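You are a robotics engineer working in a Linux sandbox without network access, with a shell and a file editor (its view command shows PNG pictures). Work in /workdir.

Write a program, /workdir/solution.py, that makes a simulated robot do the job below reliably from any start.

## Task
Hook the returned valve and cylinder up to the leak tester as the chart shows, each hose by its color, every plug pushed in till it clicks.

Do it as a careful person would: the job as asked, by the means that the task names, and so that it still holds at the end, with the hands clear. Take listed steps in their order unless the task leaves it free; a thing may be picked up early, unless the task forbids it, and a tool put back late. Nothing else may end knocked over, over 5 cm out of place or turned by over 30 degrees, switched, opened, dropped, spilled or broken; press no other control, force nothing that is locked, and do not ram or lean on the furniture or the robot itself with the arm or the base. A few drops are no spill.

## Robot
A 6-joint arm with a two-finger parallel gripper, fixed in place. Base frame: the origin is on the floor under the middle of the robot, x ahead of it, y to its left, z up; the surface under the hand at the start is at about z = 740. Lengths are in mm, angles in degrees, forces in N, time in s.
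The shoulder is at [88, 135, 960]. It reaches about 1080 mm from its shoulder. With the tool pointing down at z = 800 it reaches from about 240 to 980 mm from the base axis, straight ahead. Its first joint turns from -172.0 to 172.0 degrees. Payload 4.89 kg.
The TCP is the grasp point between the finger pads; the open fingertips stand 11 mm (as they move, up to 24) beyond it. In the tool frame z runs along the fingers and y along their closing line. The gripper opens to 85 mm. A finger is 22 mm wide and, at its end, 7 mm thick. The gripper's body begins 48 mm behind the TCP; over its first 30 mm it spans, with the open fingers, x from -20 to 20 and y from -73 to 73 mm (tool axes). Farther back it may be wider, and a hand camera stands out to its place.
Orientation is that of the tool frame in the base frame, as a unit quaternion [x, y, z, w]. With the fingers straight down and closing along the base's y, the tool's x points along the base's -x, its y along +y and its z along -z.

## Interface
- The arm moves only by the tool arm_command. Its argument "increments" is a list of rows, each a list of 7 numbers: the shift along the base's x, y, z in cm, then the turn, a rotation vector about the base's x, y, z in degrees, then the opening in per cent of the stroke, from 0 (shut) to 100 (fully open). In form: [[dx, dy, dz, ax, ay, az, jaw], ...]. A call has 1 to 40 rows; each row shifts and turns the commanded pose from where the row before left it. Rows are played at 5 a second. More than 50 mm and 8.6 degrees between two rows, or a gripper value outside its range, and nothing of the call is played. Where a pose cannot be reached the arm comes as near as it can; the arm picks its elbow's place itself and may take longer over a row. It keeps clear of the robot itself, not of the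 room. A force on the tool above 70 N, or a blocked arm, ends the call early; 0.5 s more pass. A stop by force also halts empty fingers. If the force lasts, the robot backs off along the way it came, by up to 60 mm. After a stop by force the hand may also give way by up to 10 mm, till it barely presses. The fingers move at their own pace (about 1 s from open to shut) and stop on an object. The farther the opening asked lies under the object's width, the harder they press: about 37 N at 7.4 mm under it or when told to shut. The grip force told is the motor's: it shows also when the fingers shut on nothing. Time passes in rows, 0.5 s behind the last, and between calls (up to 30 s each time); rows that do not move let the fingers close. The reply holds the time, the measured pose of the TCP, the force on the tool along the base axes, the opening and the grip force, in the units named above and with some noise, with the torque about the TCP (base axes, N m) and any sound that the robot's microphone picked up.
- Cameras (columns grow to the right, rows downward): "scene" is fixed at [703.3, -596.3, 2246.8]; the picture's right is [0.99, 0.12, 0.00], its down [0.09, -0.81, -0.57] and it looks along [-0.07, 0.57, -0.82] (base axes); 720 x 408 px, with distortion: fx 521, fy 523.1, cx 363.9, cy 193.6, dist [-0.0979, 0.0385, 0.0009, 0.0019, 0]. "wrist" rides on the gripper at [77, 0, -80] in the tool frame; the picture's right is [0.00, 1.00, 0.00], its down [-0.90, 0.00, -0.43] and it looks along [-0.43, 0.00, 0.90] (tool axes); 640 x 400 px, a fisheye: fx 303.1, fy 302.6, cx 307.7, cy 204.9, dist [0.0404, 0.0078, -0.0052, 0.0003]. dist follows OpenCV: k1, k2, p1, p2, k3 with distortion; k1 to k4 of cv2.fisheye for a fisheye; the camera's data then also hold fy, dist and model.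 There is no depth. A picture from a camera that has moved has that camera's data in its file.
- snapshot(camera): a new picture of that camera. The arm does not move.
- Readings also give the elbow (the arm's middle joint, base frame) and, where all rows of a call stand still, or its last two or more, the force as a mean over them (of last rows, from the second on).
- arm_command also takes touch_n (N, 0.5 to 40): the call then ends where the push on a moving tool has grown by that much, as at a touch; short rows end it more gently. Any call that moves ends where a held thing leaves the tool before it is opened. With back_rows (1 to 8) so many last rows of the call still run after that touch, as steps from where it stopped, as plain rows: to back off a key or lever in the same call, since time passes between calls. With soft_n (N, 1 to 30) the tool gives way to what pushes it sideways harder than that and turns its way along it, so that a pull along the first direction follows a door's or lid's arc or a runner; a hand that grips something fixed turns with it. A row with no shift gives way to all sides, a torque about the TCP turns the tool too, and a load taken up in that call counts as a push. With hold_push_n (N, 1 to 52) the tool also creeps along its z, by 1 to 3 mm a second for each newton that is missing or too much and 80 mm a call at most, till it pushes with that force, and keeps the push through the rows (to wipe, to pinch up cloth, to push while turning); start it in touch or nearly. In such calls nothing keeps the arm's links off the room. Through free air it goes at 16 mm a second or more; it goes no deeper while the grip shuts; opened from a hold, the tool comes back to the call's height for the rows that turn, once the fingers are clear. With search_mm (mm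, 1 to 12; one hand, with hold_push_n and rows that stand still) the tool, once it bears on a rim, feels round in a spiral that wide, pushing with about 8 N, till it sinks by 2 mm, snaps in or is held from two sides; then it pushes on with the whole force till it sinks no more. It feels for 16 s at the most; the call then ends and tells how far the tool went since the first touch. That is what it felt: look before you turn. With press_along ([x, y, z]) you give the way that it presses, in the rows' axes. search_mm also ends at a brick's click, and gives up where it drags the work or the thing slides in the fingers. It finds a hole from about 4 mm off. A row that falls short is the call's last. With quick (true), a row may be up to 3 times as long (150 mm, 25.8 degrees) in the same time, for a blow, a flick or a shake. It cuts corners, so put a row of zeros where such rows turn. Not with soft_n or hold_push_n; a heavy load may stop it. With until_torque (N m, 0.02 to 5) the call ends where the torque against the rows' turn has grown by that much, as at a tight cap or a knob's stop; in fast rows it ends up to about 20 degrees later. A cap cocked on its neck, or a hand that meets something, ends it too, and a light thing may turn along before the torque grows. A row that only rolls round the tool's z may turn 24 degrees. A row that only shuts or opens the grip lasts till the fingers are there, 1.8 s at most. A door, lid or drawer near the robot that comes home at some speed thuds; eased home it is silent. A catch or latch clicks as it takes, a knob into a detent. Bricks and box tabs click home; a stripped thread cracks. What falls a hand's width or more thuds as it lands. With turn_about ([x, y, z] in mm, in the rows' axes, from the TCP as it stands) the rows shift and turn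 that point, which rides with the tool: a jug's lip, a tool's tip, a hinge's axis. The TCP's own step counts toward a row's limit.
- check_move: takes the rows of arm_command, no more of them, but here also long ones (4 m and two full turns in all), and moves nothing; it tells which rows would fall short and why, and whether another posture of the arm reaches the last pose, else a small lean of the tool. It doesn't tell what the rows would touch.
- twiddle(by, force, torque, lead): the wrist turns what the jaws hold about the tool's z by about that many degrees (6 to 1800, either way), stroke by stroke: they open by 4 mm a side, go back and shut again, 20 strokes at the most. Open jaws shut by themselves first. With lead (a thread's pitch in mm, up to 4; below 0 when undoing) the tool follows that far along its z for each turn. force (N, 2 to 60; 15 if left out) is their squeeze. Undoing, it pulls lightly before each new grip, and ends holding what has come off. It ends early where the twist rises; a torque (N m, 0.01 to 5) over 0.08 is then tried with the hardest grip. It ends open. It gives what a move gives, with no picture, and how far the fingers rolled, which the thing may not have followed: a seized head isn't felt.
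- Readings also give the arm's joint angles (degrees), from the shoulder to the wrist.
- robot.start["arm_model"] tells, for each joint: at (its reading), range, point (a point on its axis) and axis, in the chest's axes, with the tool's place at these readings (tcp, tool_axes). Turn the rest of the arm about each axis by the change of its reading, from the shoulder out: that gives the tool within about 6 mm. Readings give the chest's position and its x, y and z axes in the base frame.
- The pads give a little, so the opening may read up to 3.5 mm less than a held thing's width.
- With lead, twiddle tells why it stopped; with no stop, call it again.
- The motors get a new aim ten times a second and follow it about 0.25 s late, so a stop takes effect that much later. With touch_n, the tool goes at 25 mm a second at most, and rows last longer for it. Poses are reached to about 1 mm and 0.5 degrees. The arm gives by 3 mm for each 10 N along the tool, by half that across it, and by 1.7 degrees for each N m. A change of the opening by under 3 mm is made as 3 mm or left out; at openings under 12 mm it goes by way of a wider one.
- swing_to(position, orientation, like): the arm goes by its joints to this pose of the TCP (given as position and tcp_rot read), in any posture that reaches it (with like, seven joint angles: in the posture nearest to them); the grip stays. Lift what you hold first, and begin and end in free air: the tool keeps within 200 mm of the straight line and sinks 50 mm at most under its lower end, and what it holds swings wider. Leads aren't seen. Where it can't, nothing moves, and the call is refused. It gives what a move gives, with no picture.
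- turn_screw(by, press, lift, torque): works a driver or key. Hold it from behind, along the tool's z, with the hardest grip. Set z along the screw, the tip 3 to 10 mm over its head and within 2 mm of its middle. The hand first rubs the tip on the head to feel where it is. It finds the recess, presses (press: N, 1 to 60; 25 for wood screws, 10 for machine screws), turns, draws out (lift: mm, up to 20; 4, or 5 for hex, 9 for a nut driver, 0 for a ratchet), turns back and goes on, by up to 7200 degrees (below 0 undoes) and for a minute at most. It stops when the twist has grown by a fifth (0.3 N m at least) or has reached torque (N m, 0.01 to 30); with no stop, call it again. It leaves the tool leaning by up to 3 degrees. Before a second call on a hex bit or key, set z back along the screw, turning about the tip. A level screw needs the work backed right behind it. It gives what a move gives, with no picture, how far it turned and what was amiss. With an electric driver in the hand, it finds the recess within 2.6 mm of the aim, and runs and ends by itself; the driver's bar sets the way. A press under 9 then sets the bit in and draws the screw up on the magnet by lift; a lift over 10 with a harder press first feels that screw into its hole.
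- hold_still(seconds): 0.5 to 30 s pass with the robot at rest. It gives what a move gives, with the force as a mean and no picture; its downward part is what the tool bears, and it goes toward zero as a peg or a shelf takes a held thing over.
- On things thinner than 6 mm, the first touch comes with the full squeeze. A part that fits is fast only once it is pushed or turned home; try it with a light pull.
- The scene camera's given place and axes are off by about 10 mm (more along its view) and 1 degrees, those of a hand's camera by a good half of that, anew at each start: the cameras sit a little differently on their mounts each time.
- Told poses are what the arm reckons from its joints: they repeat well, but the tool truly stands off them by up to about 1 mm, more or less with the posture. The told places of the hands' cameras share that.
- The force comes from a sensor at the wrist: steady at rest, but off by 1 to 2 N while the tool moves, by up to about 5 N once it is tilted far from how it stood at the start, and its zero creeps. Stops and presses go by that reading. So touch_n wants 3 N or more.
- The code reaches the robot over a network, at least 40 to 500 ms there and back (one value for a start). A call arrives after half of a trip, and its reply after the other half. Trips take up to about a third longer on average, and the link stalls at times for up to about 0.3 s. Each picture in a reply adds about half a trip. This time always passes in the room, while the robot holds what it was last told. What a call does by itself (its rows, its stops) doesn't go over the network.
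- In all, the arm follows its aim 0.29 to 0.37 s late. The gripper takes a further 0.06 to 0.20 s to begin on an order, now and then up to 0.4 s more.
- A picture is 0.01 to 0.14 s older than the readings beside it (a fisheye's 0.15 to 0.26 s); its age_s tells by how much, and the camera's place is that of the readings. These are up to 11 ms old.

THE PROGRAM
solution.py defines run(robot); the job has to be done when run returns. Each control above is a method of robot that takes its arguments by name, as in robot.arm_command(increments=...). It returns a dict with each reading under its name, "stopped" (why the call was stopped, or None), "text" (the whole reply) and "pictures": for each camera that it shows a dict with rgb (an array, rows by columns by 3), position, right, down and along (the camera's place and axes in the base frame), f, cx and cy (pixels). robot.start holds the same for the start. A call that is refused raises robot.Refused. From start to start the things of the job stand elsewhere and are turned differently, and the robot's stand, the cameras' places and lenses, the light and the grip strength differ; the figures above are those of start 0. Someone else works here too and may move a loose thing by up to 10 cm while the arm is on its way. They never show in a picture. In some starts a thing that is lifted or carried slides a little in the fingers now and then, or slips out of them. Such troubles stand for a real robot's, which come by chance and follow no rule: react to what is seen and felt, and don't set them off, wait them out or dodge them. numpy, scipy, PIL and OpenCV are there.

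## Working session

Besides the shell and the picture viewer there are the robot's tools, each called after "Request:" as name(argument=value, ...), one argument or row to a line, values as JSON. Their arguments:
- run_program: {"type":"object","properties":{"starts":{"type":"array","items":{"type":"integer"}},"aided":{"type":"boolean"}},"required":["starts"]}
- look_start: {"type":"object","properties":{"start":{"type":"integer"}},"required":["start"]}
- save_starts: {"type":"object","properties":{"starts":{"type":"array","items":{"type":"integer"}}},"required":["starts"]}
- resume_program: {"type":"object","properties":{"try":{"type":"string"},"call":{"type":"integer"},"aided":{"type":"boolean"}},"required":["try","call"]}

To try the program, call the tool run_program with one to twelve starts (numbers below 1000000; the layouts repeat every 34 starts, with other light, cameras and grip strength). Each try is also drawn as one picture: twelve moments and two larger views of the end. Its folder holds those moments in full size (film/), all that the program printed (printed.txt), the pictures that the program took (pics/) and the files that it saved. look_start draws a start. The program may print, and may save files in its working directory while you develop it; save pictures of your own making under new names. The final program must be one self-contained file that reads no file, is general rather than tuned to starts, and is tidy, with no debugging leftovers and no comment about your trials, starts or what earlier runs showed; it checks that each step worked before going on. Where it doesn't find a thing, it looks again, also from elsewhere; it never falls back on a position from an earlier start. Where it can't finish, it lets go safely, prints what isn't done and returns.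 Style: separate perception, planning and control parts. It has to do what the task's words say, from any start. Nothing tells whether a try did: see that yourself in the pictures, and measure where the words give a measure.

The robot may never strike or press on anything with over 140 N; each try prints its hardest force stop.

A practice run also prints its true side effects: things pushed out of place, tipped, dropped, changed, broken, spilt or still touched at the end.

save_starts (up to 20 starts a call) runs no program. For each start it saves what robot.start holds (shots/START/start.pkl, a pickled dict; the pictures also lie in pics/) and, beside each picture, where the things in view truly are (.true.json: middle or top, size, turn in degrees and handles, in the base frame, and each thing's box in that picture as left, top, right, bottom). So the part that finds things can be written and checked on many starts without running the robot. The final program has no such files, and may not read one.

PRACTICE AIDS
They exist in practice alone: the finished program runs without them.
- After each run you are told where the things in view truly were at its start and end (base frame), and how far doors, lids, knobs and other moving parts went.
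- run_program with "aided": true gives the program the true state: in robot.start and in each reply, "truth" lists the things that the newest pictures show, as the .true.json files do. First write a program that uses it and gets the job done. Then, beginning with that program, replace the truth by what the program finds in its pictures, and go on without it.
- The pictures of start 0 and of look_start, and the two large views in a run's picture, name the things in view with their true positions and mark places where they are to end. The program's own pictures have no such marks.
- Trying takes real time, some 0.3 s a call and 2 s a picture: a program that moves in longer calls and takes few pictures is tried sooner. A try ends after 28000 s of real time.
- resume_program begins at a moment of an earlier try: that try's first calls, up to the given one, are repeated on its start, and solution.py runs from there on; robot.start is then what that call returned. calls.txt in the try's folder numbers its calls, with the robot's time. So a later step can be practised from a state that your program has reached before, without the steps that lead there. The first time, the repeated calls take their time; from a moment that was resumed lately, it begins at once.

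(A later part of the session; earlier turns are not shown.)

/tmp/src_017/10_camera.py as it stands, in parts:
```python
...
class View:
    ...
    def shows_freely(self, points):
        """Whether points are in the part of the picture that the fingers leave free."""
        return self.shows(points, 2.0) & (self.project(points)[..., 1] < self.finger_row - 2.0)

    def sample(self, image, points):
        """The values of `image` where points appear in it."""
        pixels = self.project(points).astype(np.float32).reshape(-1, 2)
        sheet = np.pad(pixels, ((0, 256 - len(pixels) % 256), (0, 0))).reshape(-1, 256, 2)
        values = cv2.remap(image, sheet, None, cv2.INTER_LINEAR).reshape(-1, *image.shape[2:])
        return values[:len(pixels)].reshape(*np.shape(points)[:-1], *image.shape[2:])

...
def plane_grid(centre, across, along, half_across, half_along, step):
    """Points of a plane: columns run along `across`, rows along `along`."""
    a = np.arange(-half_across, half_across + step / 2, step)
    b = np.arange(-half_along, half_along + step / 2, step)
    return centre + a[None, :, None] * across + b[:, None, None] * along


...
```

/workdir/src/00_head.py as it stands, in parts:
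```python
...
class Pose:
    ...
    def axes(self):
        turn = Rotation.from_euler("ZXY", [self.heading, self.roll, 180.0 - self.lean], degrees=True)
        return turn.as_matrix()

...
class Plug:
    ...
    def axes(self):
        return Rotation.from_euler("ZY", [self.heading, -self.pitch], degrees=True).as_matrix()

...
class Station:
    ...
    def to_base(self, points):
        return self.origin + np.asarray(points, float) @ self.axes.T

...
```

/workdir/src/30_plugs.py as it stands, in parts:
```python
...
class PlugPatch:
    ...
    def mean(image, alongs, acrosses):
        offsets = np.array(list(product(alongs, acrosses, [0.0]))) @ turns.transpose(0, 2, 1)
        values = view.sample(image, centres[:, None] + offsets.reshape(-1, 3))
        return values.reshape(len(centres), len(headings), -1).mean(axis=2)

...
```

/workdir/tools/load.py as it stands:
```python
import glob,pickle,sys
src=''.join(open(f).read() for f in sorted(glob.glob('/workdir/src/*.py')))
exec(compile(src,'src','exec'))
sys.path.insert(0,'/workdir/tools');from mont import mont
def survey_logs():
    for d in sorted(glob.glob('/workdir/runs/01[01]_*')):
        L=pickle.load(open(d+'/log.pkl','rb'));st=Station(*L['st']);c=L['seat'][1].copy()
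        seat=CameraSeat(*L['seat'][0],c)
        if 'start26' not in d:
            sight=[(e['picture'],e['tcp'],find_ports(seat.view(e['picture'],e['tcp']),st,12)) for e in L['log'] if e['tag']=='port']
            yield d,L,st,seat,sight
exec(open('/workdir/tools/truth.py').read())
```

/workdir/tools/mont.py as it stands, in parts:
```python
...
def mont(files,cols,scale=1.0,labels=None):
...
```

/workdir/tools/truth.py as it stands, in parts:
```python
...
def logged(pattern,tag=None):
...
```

View /workdir/v/a.png

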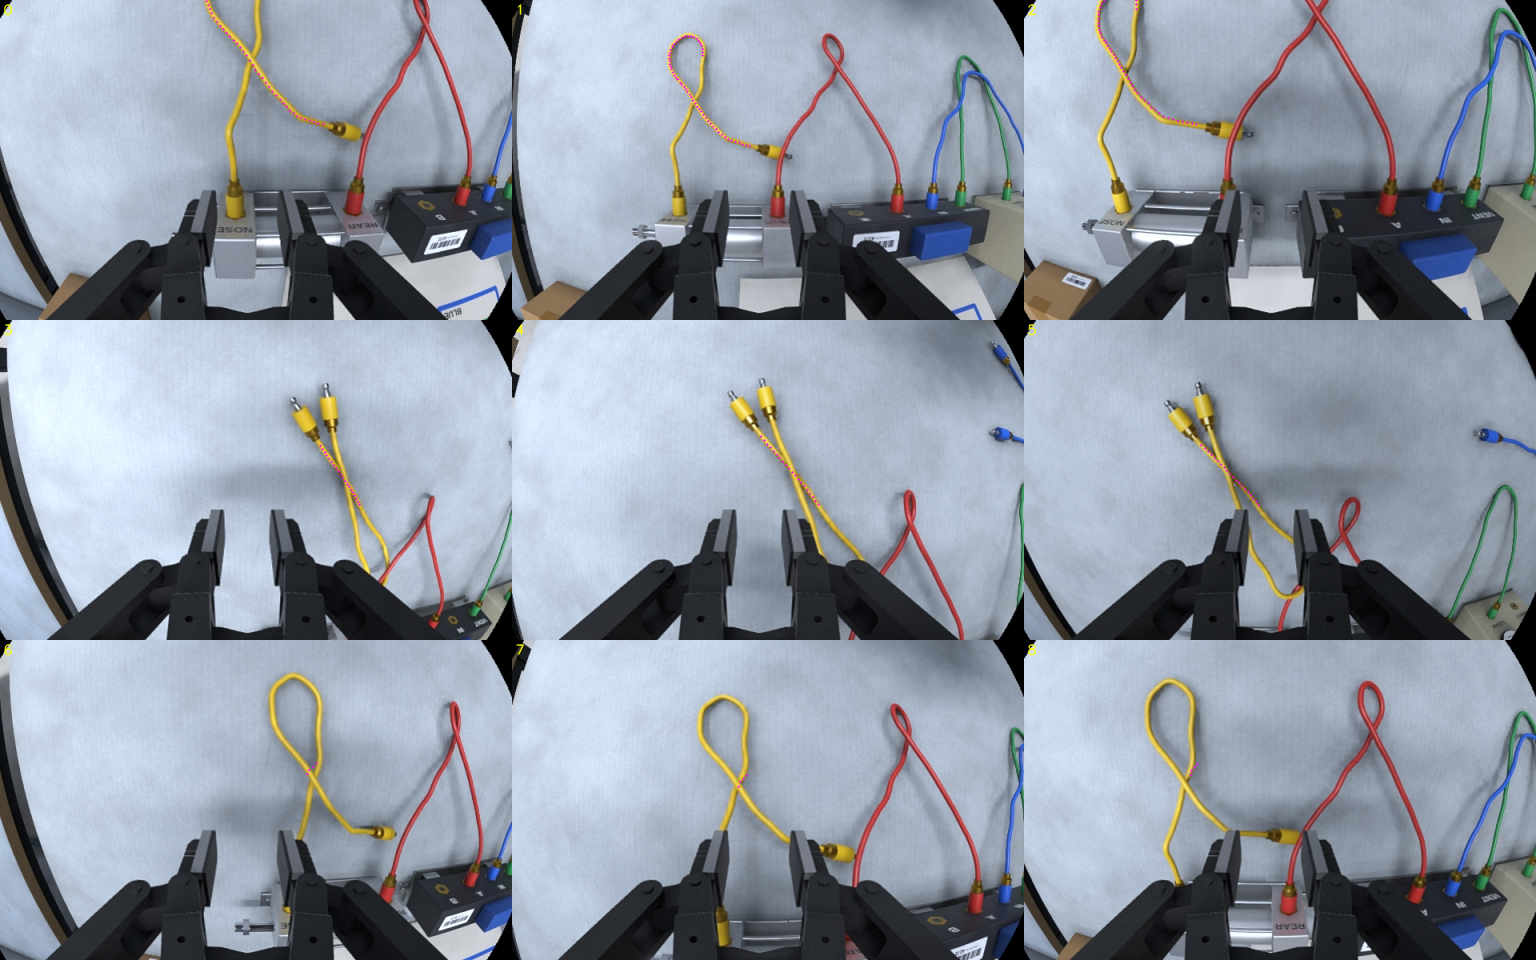

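```bash
cd /workdir && cat > tools/top.py <<'E'
# usage: top.py run:k1,k2 ...  top-down mosaic of the k-th survey (0-based), or run:all
exec(open('/workdir/tools/load.py').read())
def surveys(run):
    G=[];last=-9
    for name,st,p,v in logged(run,'survey'):
        if p['n']-last>3: G.append([])
        G[-1].append((p,v));last=p['n']
    return st,G
def top(st,g,step=2.6):
    grid=plane_grid(st.to_base([-270,0,6]),-st.axes[:,1],-st.axes[:,0],470,310,step)
    best=np.full(grid.shape[:2],1e9);im=np.zeros((*grid.shape[:2],3),np.uint8)
    for p,v in g:
        d=np.linalg.norm(grid[...,:2]-(v.position[:2]+60*st.axes[:2,0]),axis=2);d[~v.shows_freely(grid)]=1e9
        m=d<best;best[m]=d[m];im[m]=v.sample(v.picture['rgb'],grid)[m][:,::-1]
    return im
ims=[];lab=[]
for a in sys.argv[1:]:
    run,ks=a.split(':')
    for d in sorted(glob.glob('/workdir/runs/'+run)):
        r=d.split('/')[-1];st,G=surveys(r)
        for k in (range(len(G)) if ks=='all' else range(*map(int,ks.split('-'))) if '-' in ks else map(int,ks.split(','))):
            if k<len(G): ims.append(top(st,G[k]));lab.append(f"{r[4:]} s{k} n{G[k][-1][0]['n']}")
cv2.imwrite('/workdir/v/a.png',mont(ims,4 if len(ims)<=20 else 5,1,lab))
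E
python3 tools/top.py '018_*:0,2'
```

```text
(no output)
```

View /workdir/v/a.png

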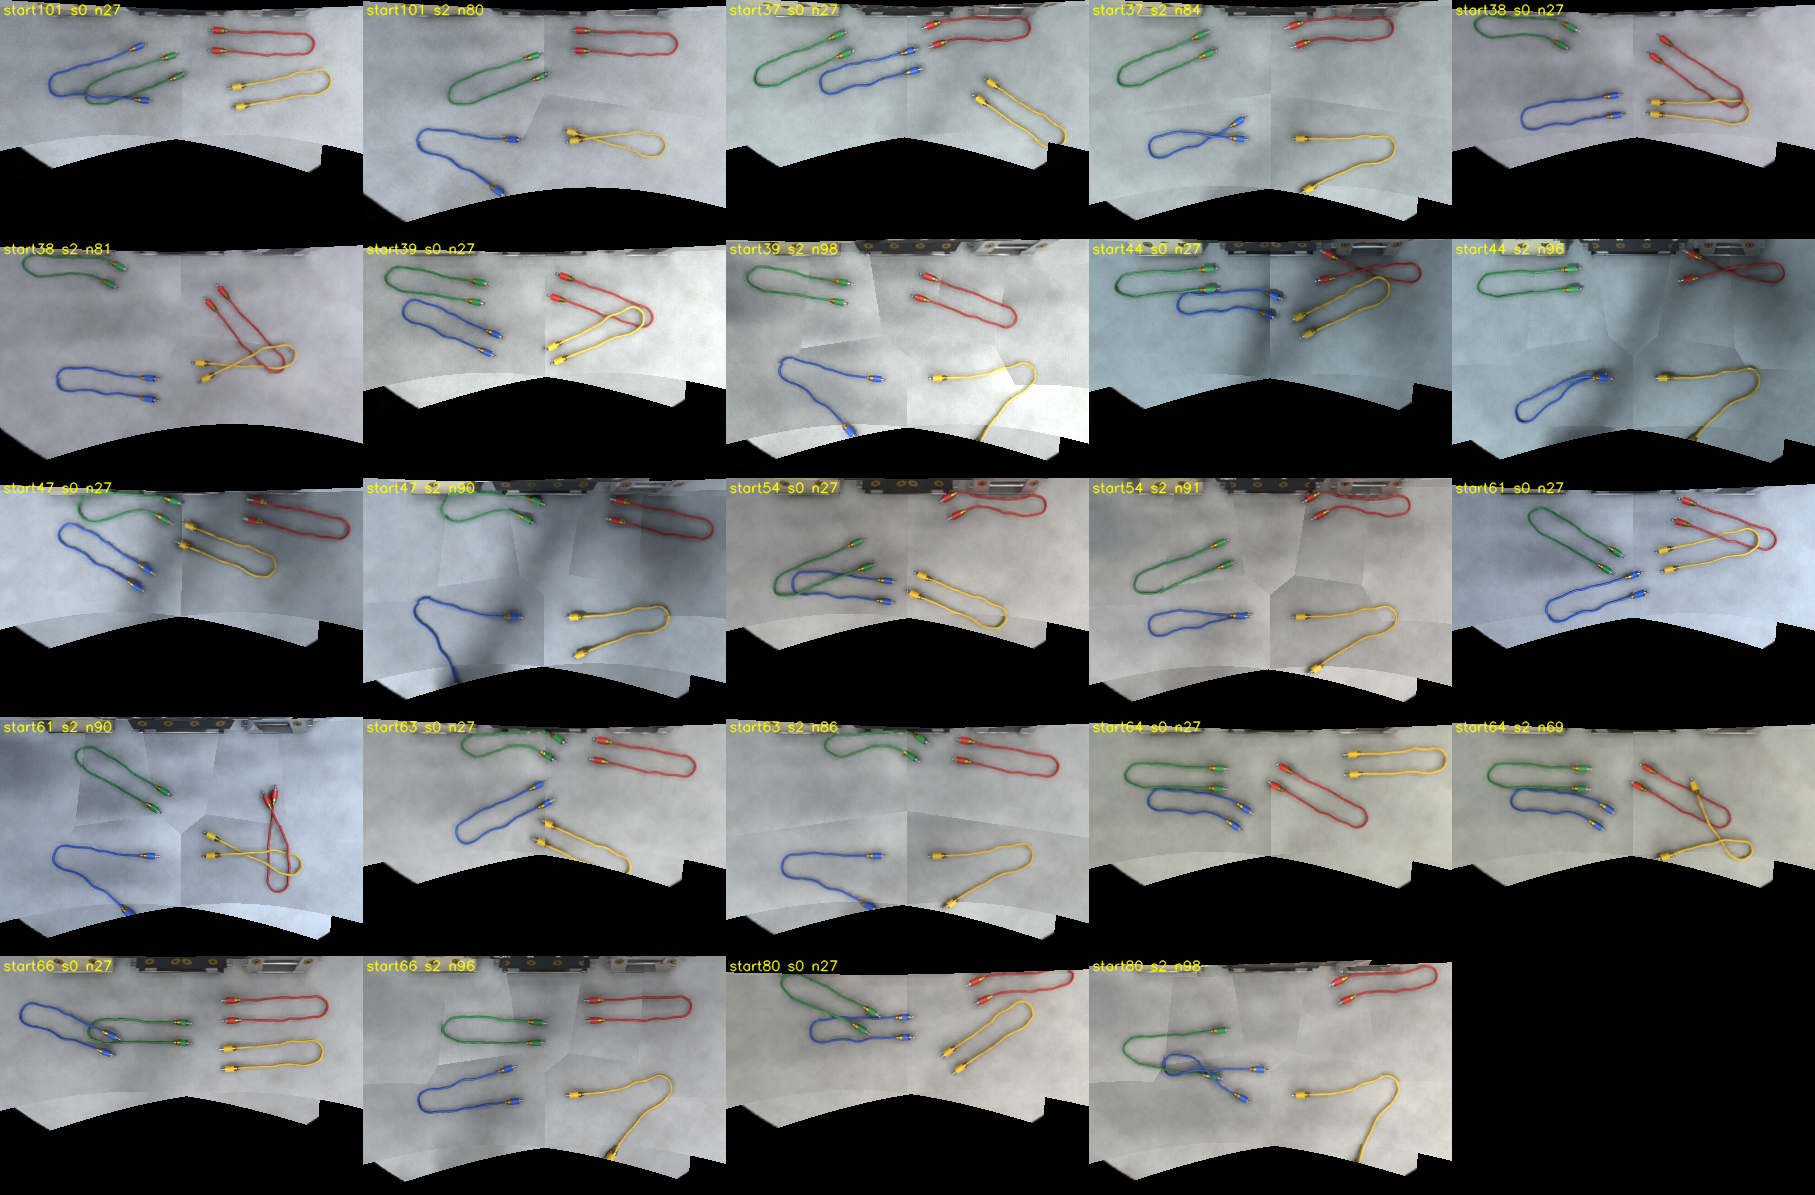

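```bash
cd /workdir && f(){ awk -v a=$2 -v b=$3 '{n=substr($1,2)+0} n>=a&&n<=b' runs/$1/log.txt | grep -v "survey\|recover" | sed 's/ spot .*//; s/ tilt[0-9]*//g' | cut -c1-200; echo; }; f 018_start44 297 312; f 018_start54 603 618; grep -B3 -A1 "shut to 14.7" runs/018_start101/log.txt | cut -c1-200 | head -5;  grep -B4 "held up" runs/018_start38/log.txt runs/018_start47/log.txt | cut -c1-200 | grep -v do_errand; python3 tools/top.py 018_start44:12-17 018_start54:12-18 018_start80:4-9
```

```text
[302 t694]    inspect => red[-293.8, -195.7, 12.9] h158 p-23.0 err[1.1, -0.2, 0.8]
[305 t703] grip G(P[-294.5, -202.1, 35.1] h-203 l-1 r-15 o34.0 c4.3); red[-293.9, -196.0, 12.0] h157 p-23.2 err[1.5, 0.0, 0.0]; 15.00; 19.50
[311 t714]   !! grip the fingers shut to 0.0 mm
[311 t714]   !! do_errand the fingers shut to 0.0 mm

[608 t1354]    inspect => blue[-338.3, 402.0, 9.4] h-172 p3.9 err[-0.6, -0.5, 0.2]
[611 t1363] grip G(P[-329.7, 409.6, 33.9] h188 l16 r15 o34.0 c4.1); blue[-338.3, 401.8, 10.1] h-172 p2.3 err[-0.6, -0.3, 0.8]; 15.00; 19.50
[616 t1373]     call: stopped in row 1: the held thing left the tool; th None [-0.5, 1.0, 0.6]
[617 t1374]   !! grip the fingers shut to 0.0 mm
[617 t1374]   !! do_errand the fingers shut to 0.0 mm

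[161 t363] do_errand <red[-40.2, -95.0, 9.8] h88 p3.2 err[-0.6, 1.3, 1.7] tilt90 L0 ->REAR c0 spot red[-120.0, -80.0, 9.5] h90 p0.0 err[12.3, 28.0, 1.4] tilt90>
[167 t372]    inspect => red[-39.4, -94.4, 8.3] h88 p0.6 err[-0.1, 0.5, 0.1] tilt90
[170 t379] grip G(P[-47.0, -111.0, 32.6] h87 l30 r-15 o34.0 c2.5); red[-39.7, -94.5, 8.5] h87 p0.0 err[-0.2, 0.7, 0.4] tilt90; 15.00; 19.50
[176 t390]   !! grip the fingers shut to 14.7 mm
[176 t390]   !! do_errand the fingers shut to 14.7 mm
runs/018_start38/log.txt-[327 t689]    inspect => yellow[-234.6, -30.7, 8.8] h92 p-5.0 err[1.1, 0.1, -0.6] tilt85
runs/018_start38/log.txt-[330 t695] grip G(P[-235.1, -41.4, 29.1] h91 l23 r0 o34.0 c0.0); yellow[-235.3, -30.8, 9.9] h91 p-6.7 err[0.9, 0.8, 0.6] tilt85; 15.00; 19.50
runs/018_start38/log.txt-[338 t721]     call: stopped in row 22: the force on the tool changed b None [-1.6, 1.5, -0.5]
--
runs/018_start47/log.txt-[401 t982]    inspect => yellow[-357.5, -129.0, 7.6] h124 p-0.3 err[-0.4, 0.4, -1.9] tilt90
runs/018_start47/log.txt-[404 t990] grip G(P[-347.6, -132.4, 32.3] h124 l14 r15 o34.0 c4.1); yellow[-357.8, -128.8, 8.5] h124 p0.0 err[-0.1, 0.5, -1.0] tilt90; 15.00; 19.50
runs/018_start47/log.txt-[412 t1009]     call: stopped in row 6: the held thing left the tool; th None [-0.1, 0.1, -0.2]
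```

View /workdir/v/a.png

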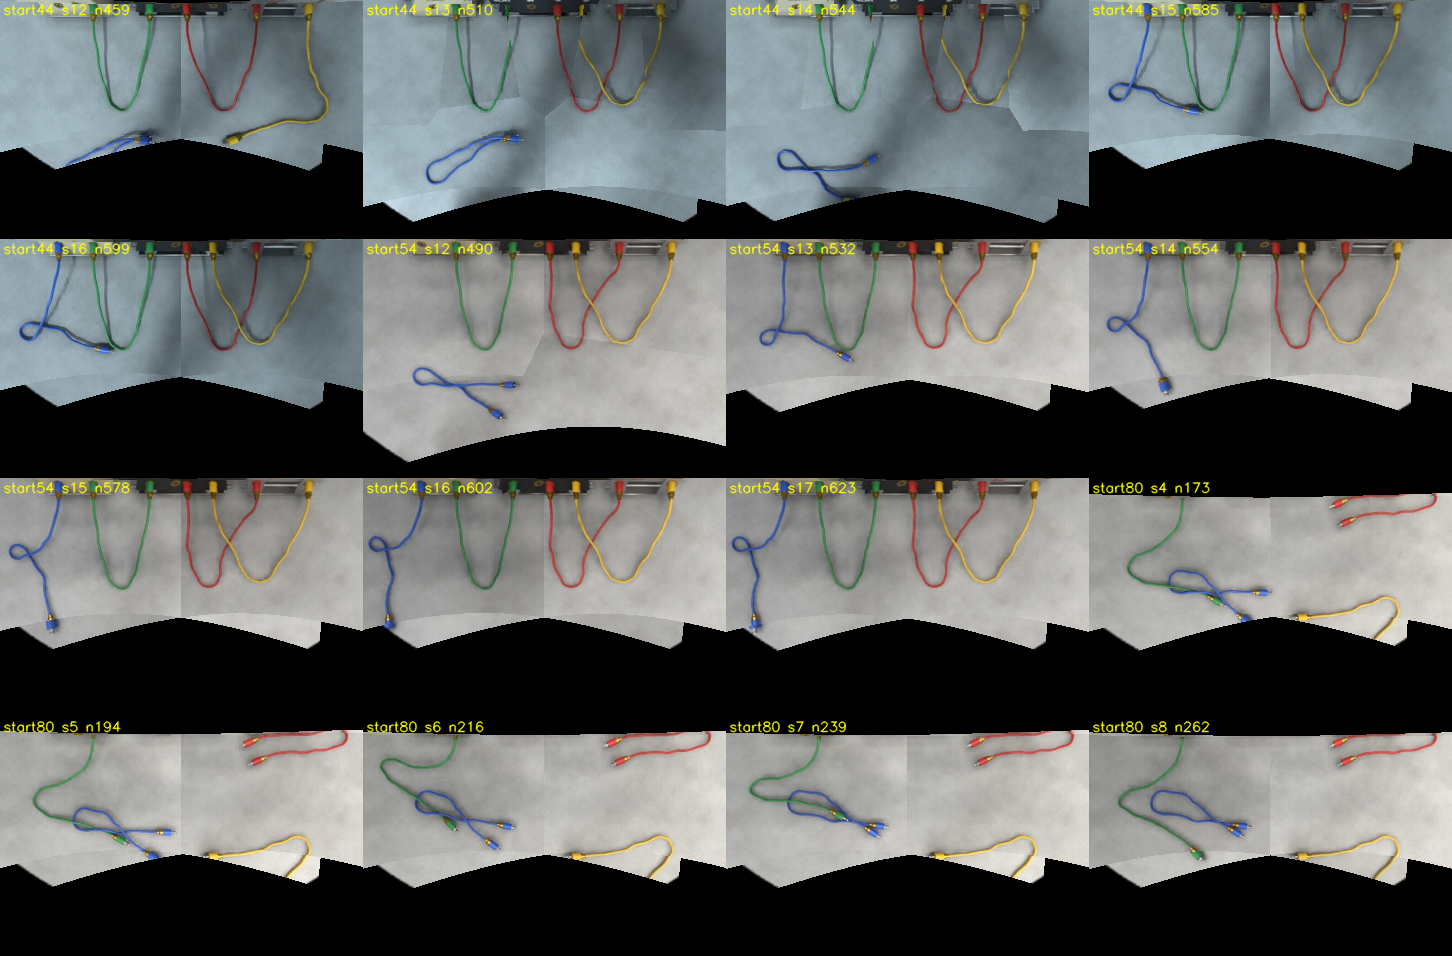

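```bash
cd /workdir && cat > /tmp/u.py <<'E'
import re,glob,numpy as np,collections,pickle
st=collections.defaultdict(lambda:[0,0])
D=[]
for d in sorted(glob.glob('runs/01[5-8]_*')):
    L=open(d+'/log.txt').read().split('\n')
    for i,l in enumerate(L):
        m=re.search(r'grip G\(P.*? l(-?\d+) r(-?\d+) o([\d.]+).*; 15.00',l)
        if m:
            nxt=''
            for x in L[i+1:]:
                if 'survey' in x: break
                nxt+=x
            bad='shut to' in nxt or 'left the tool' in nxt or 'slipped' in nxt
            k=(abs(int(m[2])),float(m[3])>28);st[k][0]+=1;st[k][1]+=bad
    # partner motion
    prev=None;err=None;kind=None;done=collections.Counter()
    for l in L:
        if 'survey =>' in l:
            S=[(m[0],float(m[1]),float(m[2]),float(m[3]),float(m[4])) for m in re.findall(r'(\w)\[(-?\d+), (-?\d+)\]h(-?\d+)L([\d.]+)',l)]
            if err and kind=='snap':
                c,x,y,h,port=err
                if done[c]==0:
                    b=[s for s in prev if s[0]==c and abs(s[1]-x)+abs(s[2]-y)>10 and s[4]>.62];a=[s for s in S if s[0]==c and s[4]>.62]
                    if a and b: D.append((d[-11:],c,(x,y,h),port,b[0][1:4],a[0][1:4]))
                done[c]+=1
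            prev=S;err=None;kind=None
        m=re.search(r'do_errand <(\w)\w+\[(.*?), (.*?), (.*?)\] h(-?\d+).*?->(\w+)',l)
        if m and '!!' not in l: err=(m[1],float(m[2]),float(m[3]),float(m[5]),m[6])
        if 'SNAP' in l: kind='snap'
print(dict(st));print(len(D));pickle.dump(D,open('/tmp/partner.pkl','wb'))
PY={"SUPPLY": 300, "LEAK": 220, "VENT": 90, "IN": 30,"A": -30, "B": -90, "REAR": -190, "NOSE": -310}
def dr(h): return np.array([np.cos(np.radians(h)),np.sin(np.radians(h))])
def pred(p,port,b,leg=230,lo=200,hi=245,aside=25):
    c=np.array(p[:2]);P=np.array(b[:2]);side=np.sign((P-c)@dr(p[2]+90))
    path=[(c+(np.array([-75,PY[port]])-c)*s,p[2]*(1-s)) for s in np.linspace(0,1,20)]+[(np.array([x,PY[port]]),0) for x in(-50,-30,-12)]
    for q,h in path:
        A=q-leg*dr(h)+aside*side*dr(h+90);v=P-A;n=np.linalg.norm(v);P=A+v/n*np.clip(n,lo,hi)
    return P
best=[]
for leg in (170,190,210,230,250):
  for lo in (-60,-45,-30,-15,0):
    for hi in (0,20,40,70):
      for aside in (0,25,50,75):
        e=[np.linalg.norm(pred(p,port,b,leg,leg+lo,leg+hi,aside)-a[:2]) for _,c,p,port,b,a in D];best.append((np.mean(np.minimum(e,80)),np.median(e),leg,lo,hi,aside))
best.sort();print(np.round(best[:4],1).tolist());_,_,leg,lo,hi,aside=best[0]
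for n,c,p,port,b,a in D:
    P=pred(p,port,b,leg,leg+lo,leg+hi,aside);share=np.interp(b[0]-p[0],[-40,20],[.15,.5])+.25*max(dr(b[2])[0],0)
    if a[0]>-130 or P[0]>-110 or np.linalg.norm(P-a[:2])>80: print(n,c,np.round(p).astype(int).tolist(),port,np.int32(b).tolist(),'->',np.int32(a).tolist(),'pred',P.round().astype(int).tolist(),'old',round(b[0]+share*(-12-p[0])))
E
python3 /tmp/u.py
```

```text
{(8, True): [16, 0], (0, True): [261, 1], (0, False): [5, 0], (15, True): [15, 5], (15, False): [1, 0], (8, False): [1, 0]}
91
[[35.3, 25.1, 170.0, -45.0, 70.0, 25.0], [36.2, 26.3, 170.0, -60.0, 70.0, 25.0], [36.3, 27.0, 190.0, -60.0, 40.0, 25.0], [36.8, 24.2, 170.0, -30.0, 70.0, 25.0]]
/015_start0 g [-71, -16, -94] LEAK [-123, -12, -95] -> [-117, 129, -62] pred [-126, -6] old -114
/015_start1 g [-44, 116, -73] LEAK [-92, 99, -72] -> [-89, 106, -41] pred [-92, 99] old -85
/015_start1 b [-250, 77, -70] IN [-202, 94, -70] -> [-166, 276, 51] pred [-57, 61] old -63
/015_start2 r [-38, -194, 62] REAR [-84, -170, 63] -> [-63, -124, 33] pred [-57, -171] old -77
/015_start2 g [-84, 80, -86] LEAK [-136, 76, -85] -> [-128, 86, -55] pred [-136, 76] old -124
/016_start0 g [-71, -16, -92] LEAK [-124, -13, -100] -> [-127, 84, -54] pred [-127, -7] old -115
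/016_start0 r [-196, -122, -34] REAR [-200, -36, -7] -> [-233, 23, 59] pred [-175, -35] old -87
/016_start0 y [-321, -64, 93] NOSE [-383, -89, 124] -> [-242, -171, 115] pred [-355, -119] old -337
016_start19 r [-73, -86, 53] REAR [-112, -45, 57] -> [-109, -44, 44] pred [-112, -45] old -94
017_start43 g [-120, 273, -14] LEAK [-155, 177, -31] -> [-103, 102, -41] pred [-67, 145] old -112
017_start46 g [-105, 293, -11] LEAK [-150, 226, -53] -> [-129, 123, -86] pred [-66, 242] old -122
017_start46 b [-120, 5, -95] SUPPLY [-171, 4, -89] -> [-117, 39, -56] pred [-181, 45] old -154
017_start46 r [-215, -106, -4] REAR [-221, -27, 5] -> [-129, 52, 65] pred [-221, -27] old -100
017_start46 y [-121, -90, 1] B [-124, -155, -9] -> [-58, -194, -22] pred [-75, -179] old -57
017_start49 g [-108, 111, -105] LEAK [-158, 124, -106] -> [-123, 81, -54] pred [-125, 84] old -144
017_start50 r [-74, -142, 42] REAR [-106, -125, 72] -> [-128, -87, 91] pred [-70, -109] old -89
017_start50 y [-376, -176, 163] B [-325, -71, 156] -> [-263, -62, 156] pred [-349, -46] old -143
017_start52 r [-38, -26, 67] REAR [-84, -4, 66] -> [-99, -47, 44] pred [-84, -4] old -78
017_start52 y [-302, -51, 61] NOSE [-332, -97, 72] -> [-255, -140, 100] pred [-326, -93] old -248
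017_start55 y [-341, 51, 132] NOSE [-390, 10, 137] -> [-313, -276, -126] pred [-337, -102] old -341
017_start57 r [-82, -160, 83] REAR [-134, -152, 83] -> [-55, -122, 31] pred [-60, -137] old -121
017_start57 y [-131, -22, 94] NOSE [-142, -301, 2] -> [-115, -380, -7] pred [-103, -382] old -74
18_start101 y [-323, -82, 83] NOSE [-387, -96, 122] -> [-233, -173, 114] pred [-360, -124] old -340
018_start37 g [-51, 180, -69] LEAK [-99, 160, -69] -> [-50, 125, -24] pred [-66, 148] old -90
018_start37 b [-275, 82, -60] SUPPLY [-320, 80, -95] -> [-257, 135, -97] pred [-320, 80] old -281
018_start38 r [-96, -108, 39] REAR [-129, -77, 41] -> [-118, -55, 42] pred [-116, -59] old -97
018_start39 g [-73, 166, -103] LEAK [-124, 176, -102] -> [-89, 113, -41] pred [-62, 162] old -115
018_start39 r [-59, -54, 71] REAR [-113, -32, 74] -> [-111, -54, 47] pred [-113, -32] old -103
018_start44 r [-182, -80, 120] REAR [-294, -196, 158] -> [-294, -196, 158] pred [-363, -121] old -268
018_start54 b [-338, 89, -91] SUPPLY [-414, 122, -122] -> [-266, 160, -118] pred [-383, 144] old -365
018_start61 y [-288, -128, 57] NOSE [-370, -89, 101] -> [-75, -191, 86] pred [-349, -113] old -329
018_start64 g [-94, 131, -95] LEAK [-146, 134, -94] -> [-108, 86, -47] pred [-105, 97] old -134
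018_start64 y [-309, -54, 51] NOSE [-368, -34, 86] -> [-233, -168, 96] pred [-333, -98] old -318
018_start64 b [-253, 54, -64] SUPPLY [-336, 87, -103] -> [-245, 193, -92] pred [-326, 83] old -300
018_start66 r [-76, -128, 94] REAR [-127, -130, 93] -> [-104, -79, 46] pred [-72, -106] old -117
018_start80 b [-278, 93, -55] SUPPLY [-382, 81, -93] -> [-257, 147, -95] pred [-356, 109] old -342
```

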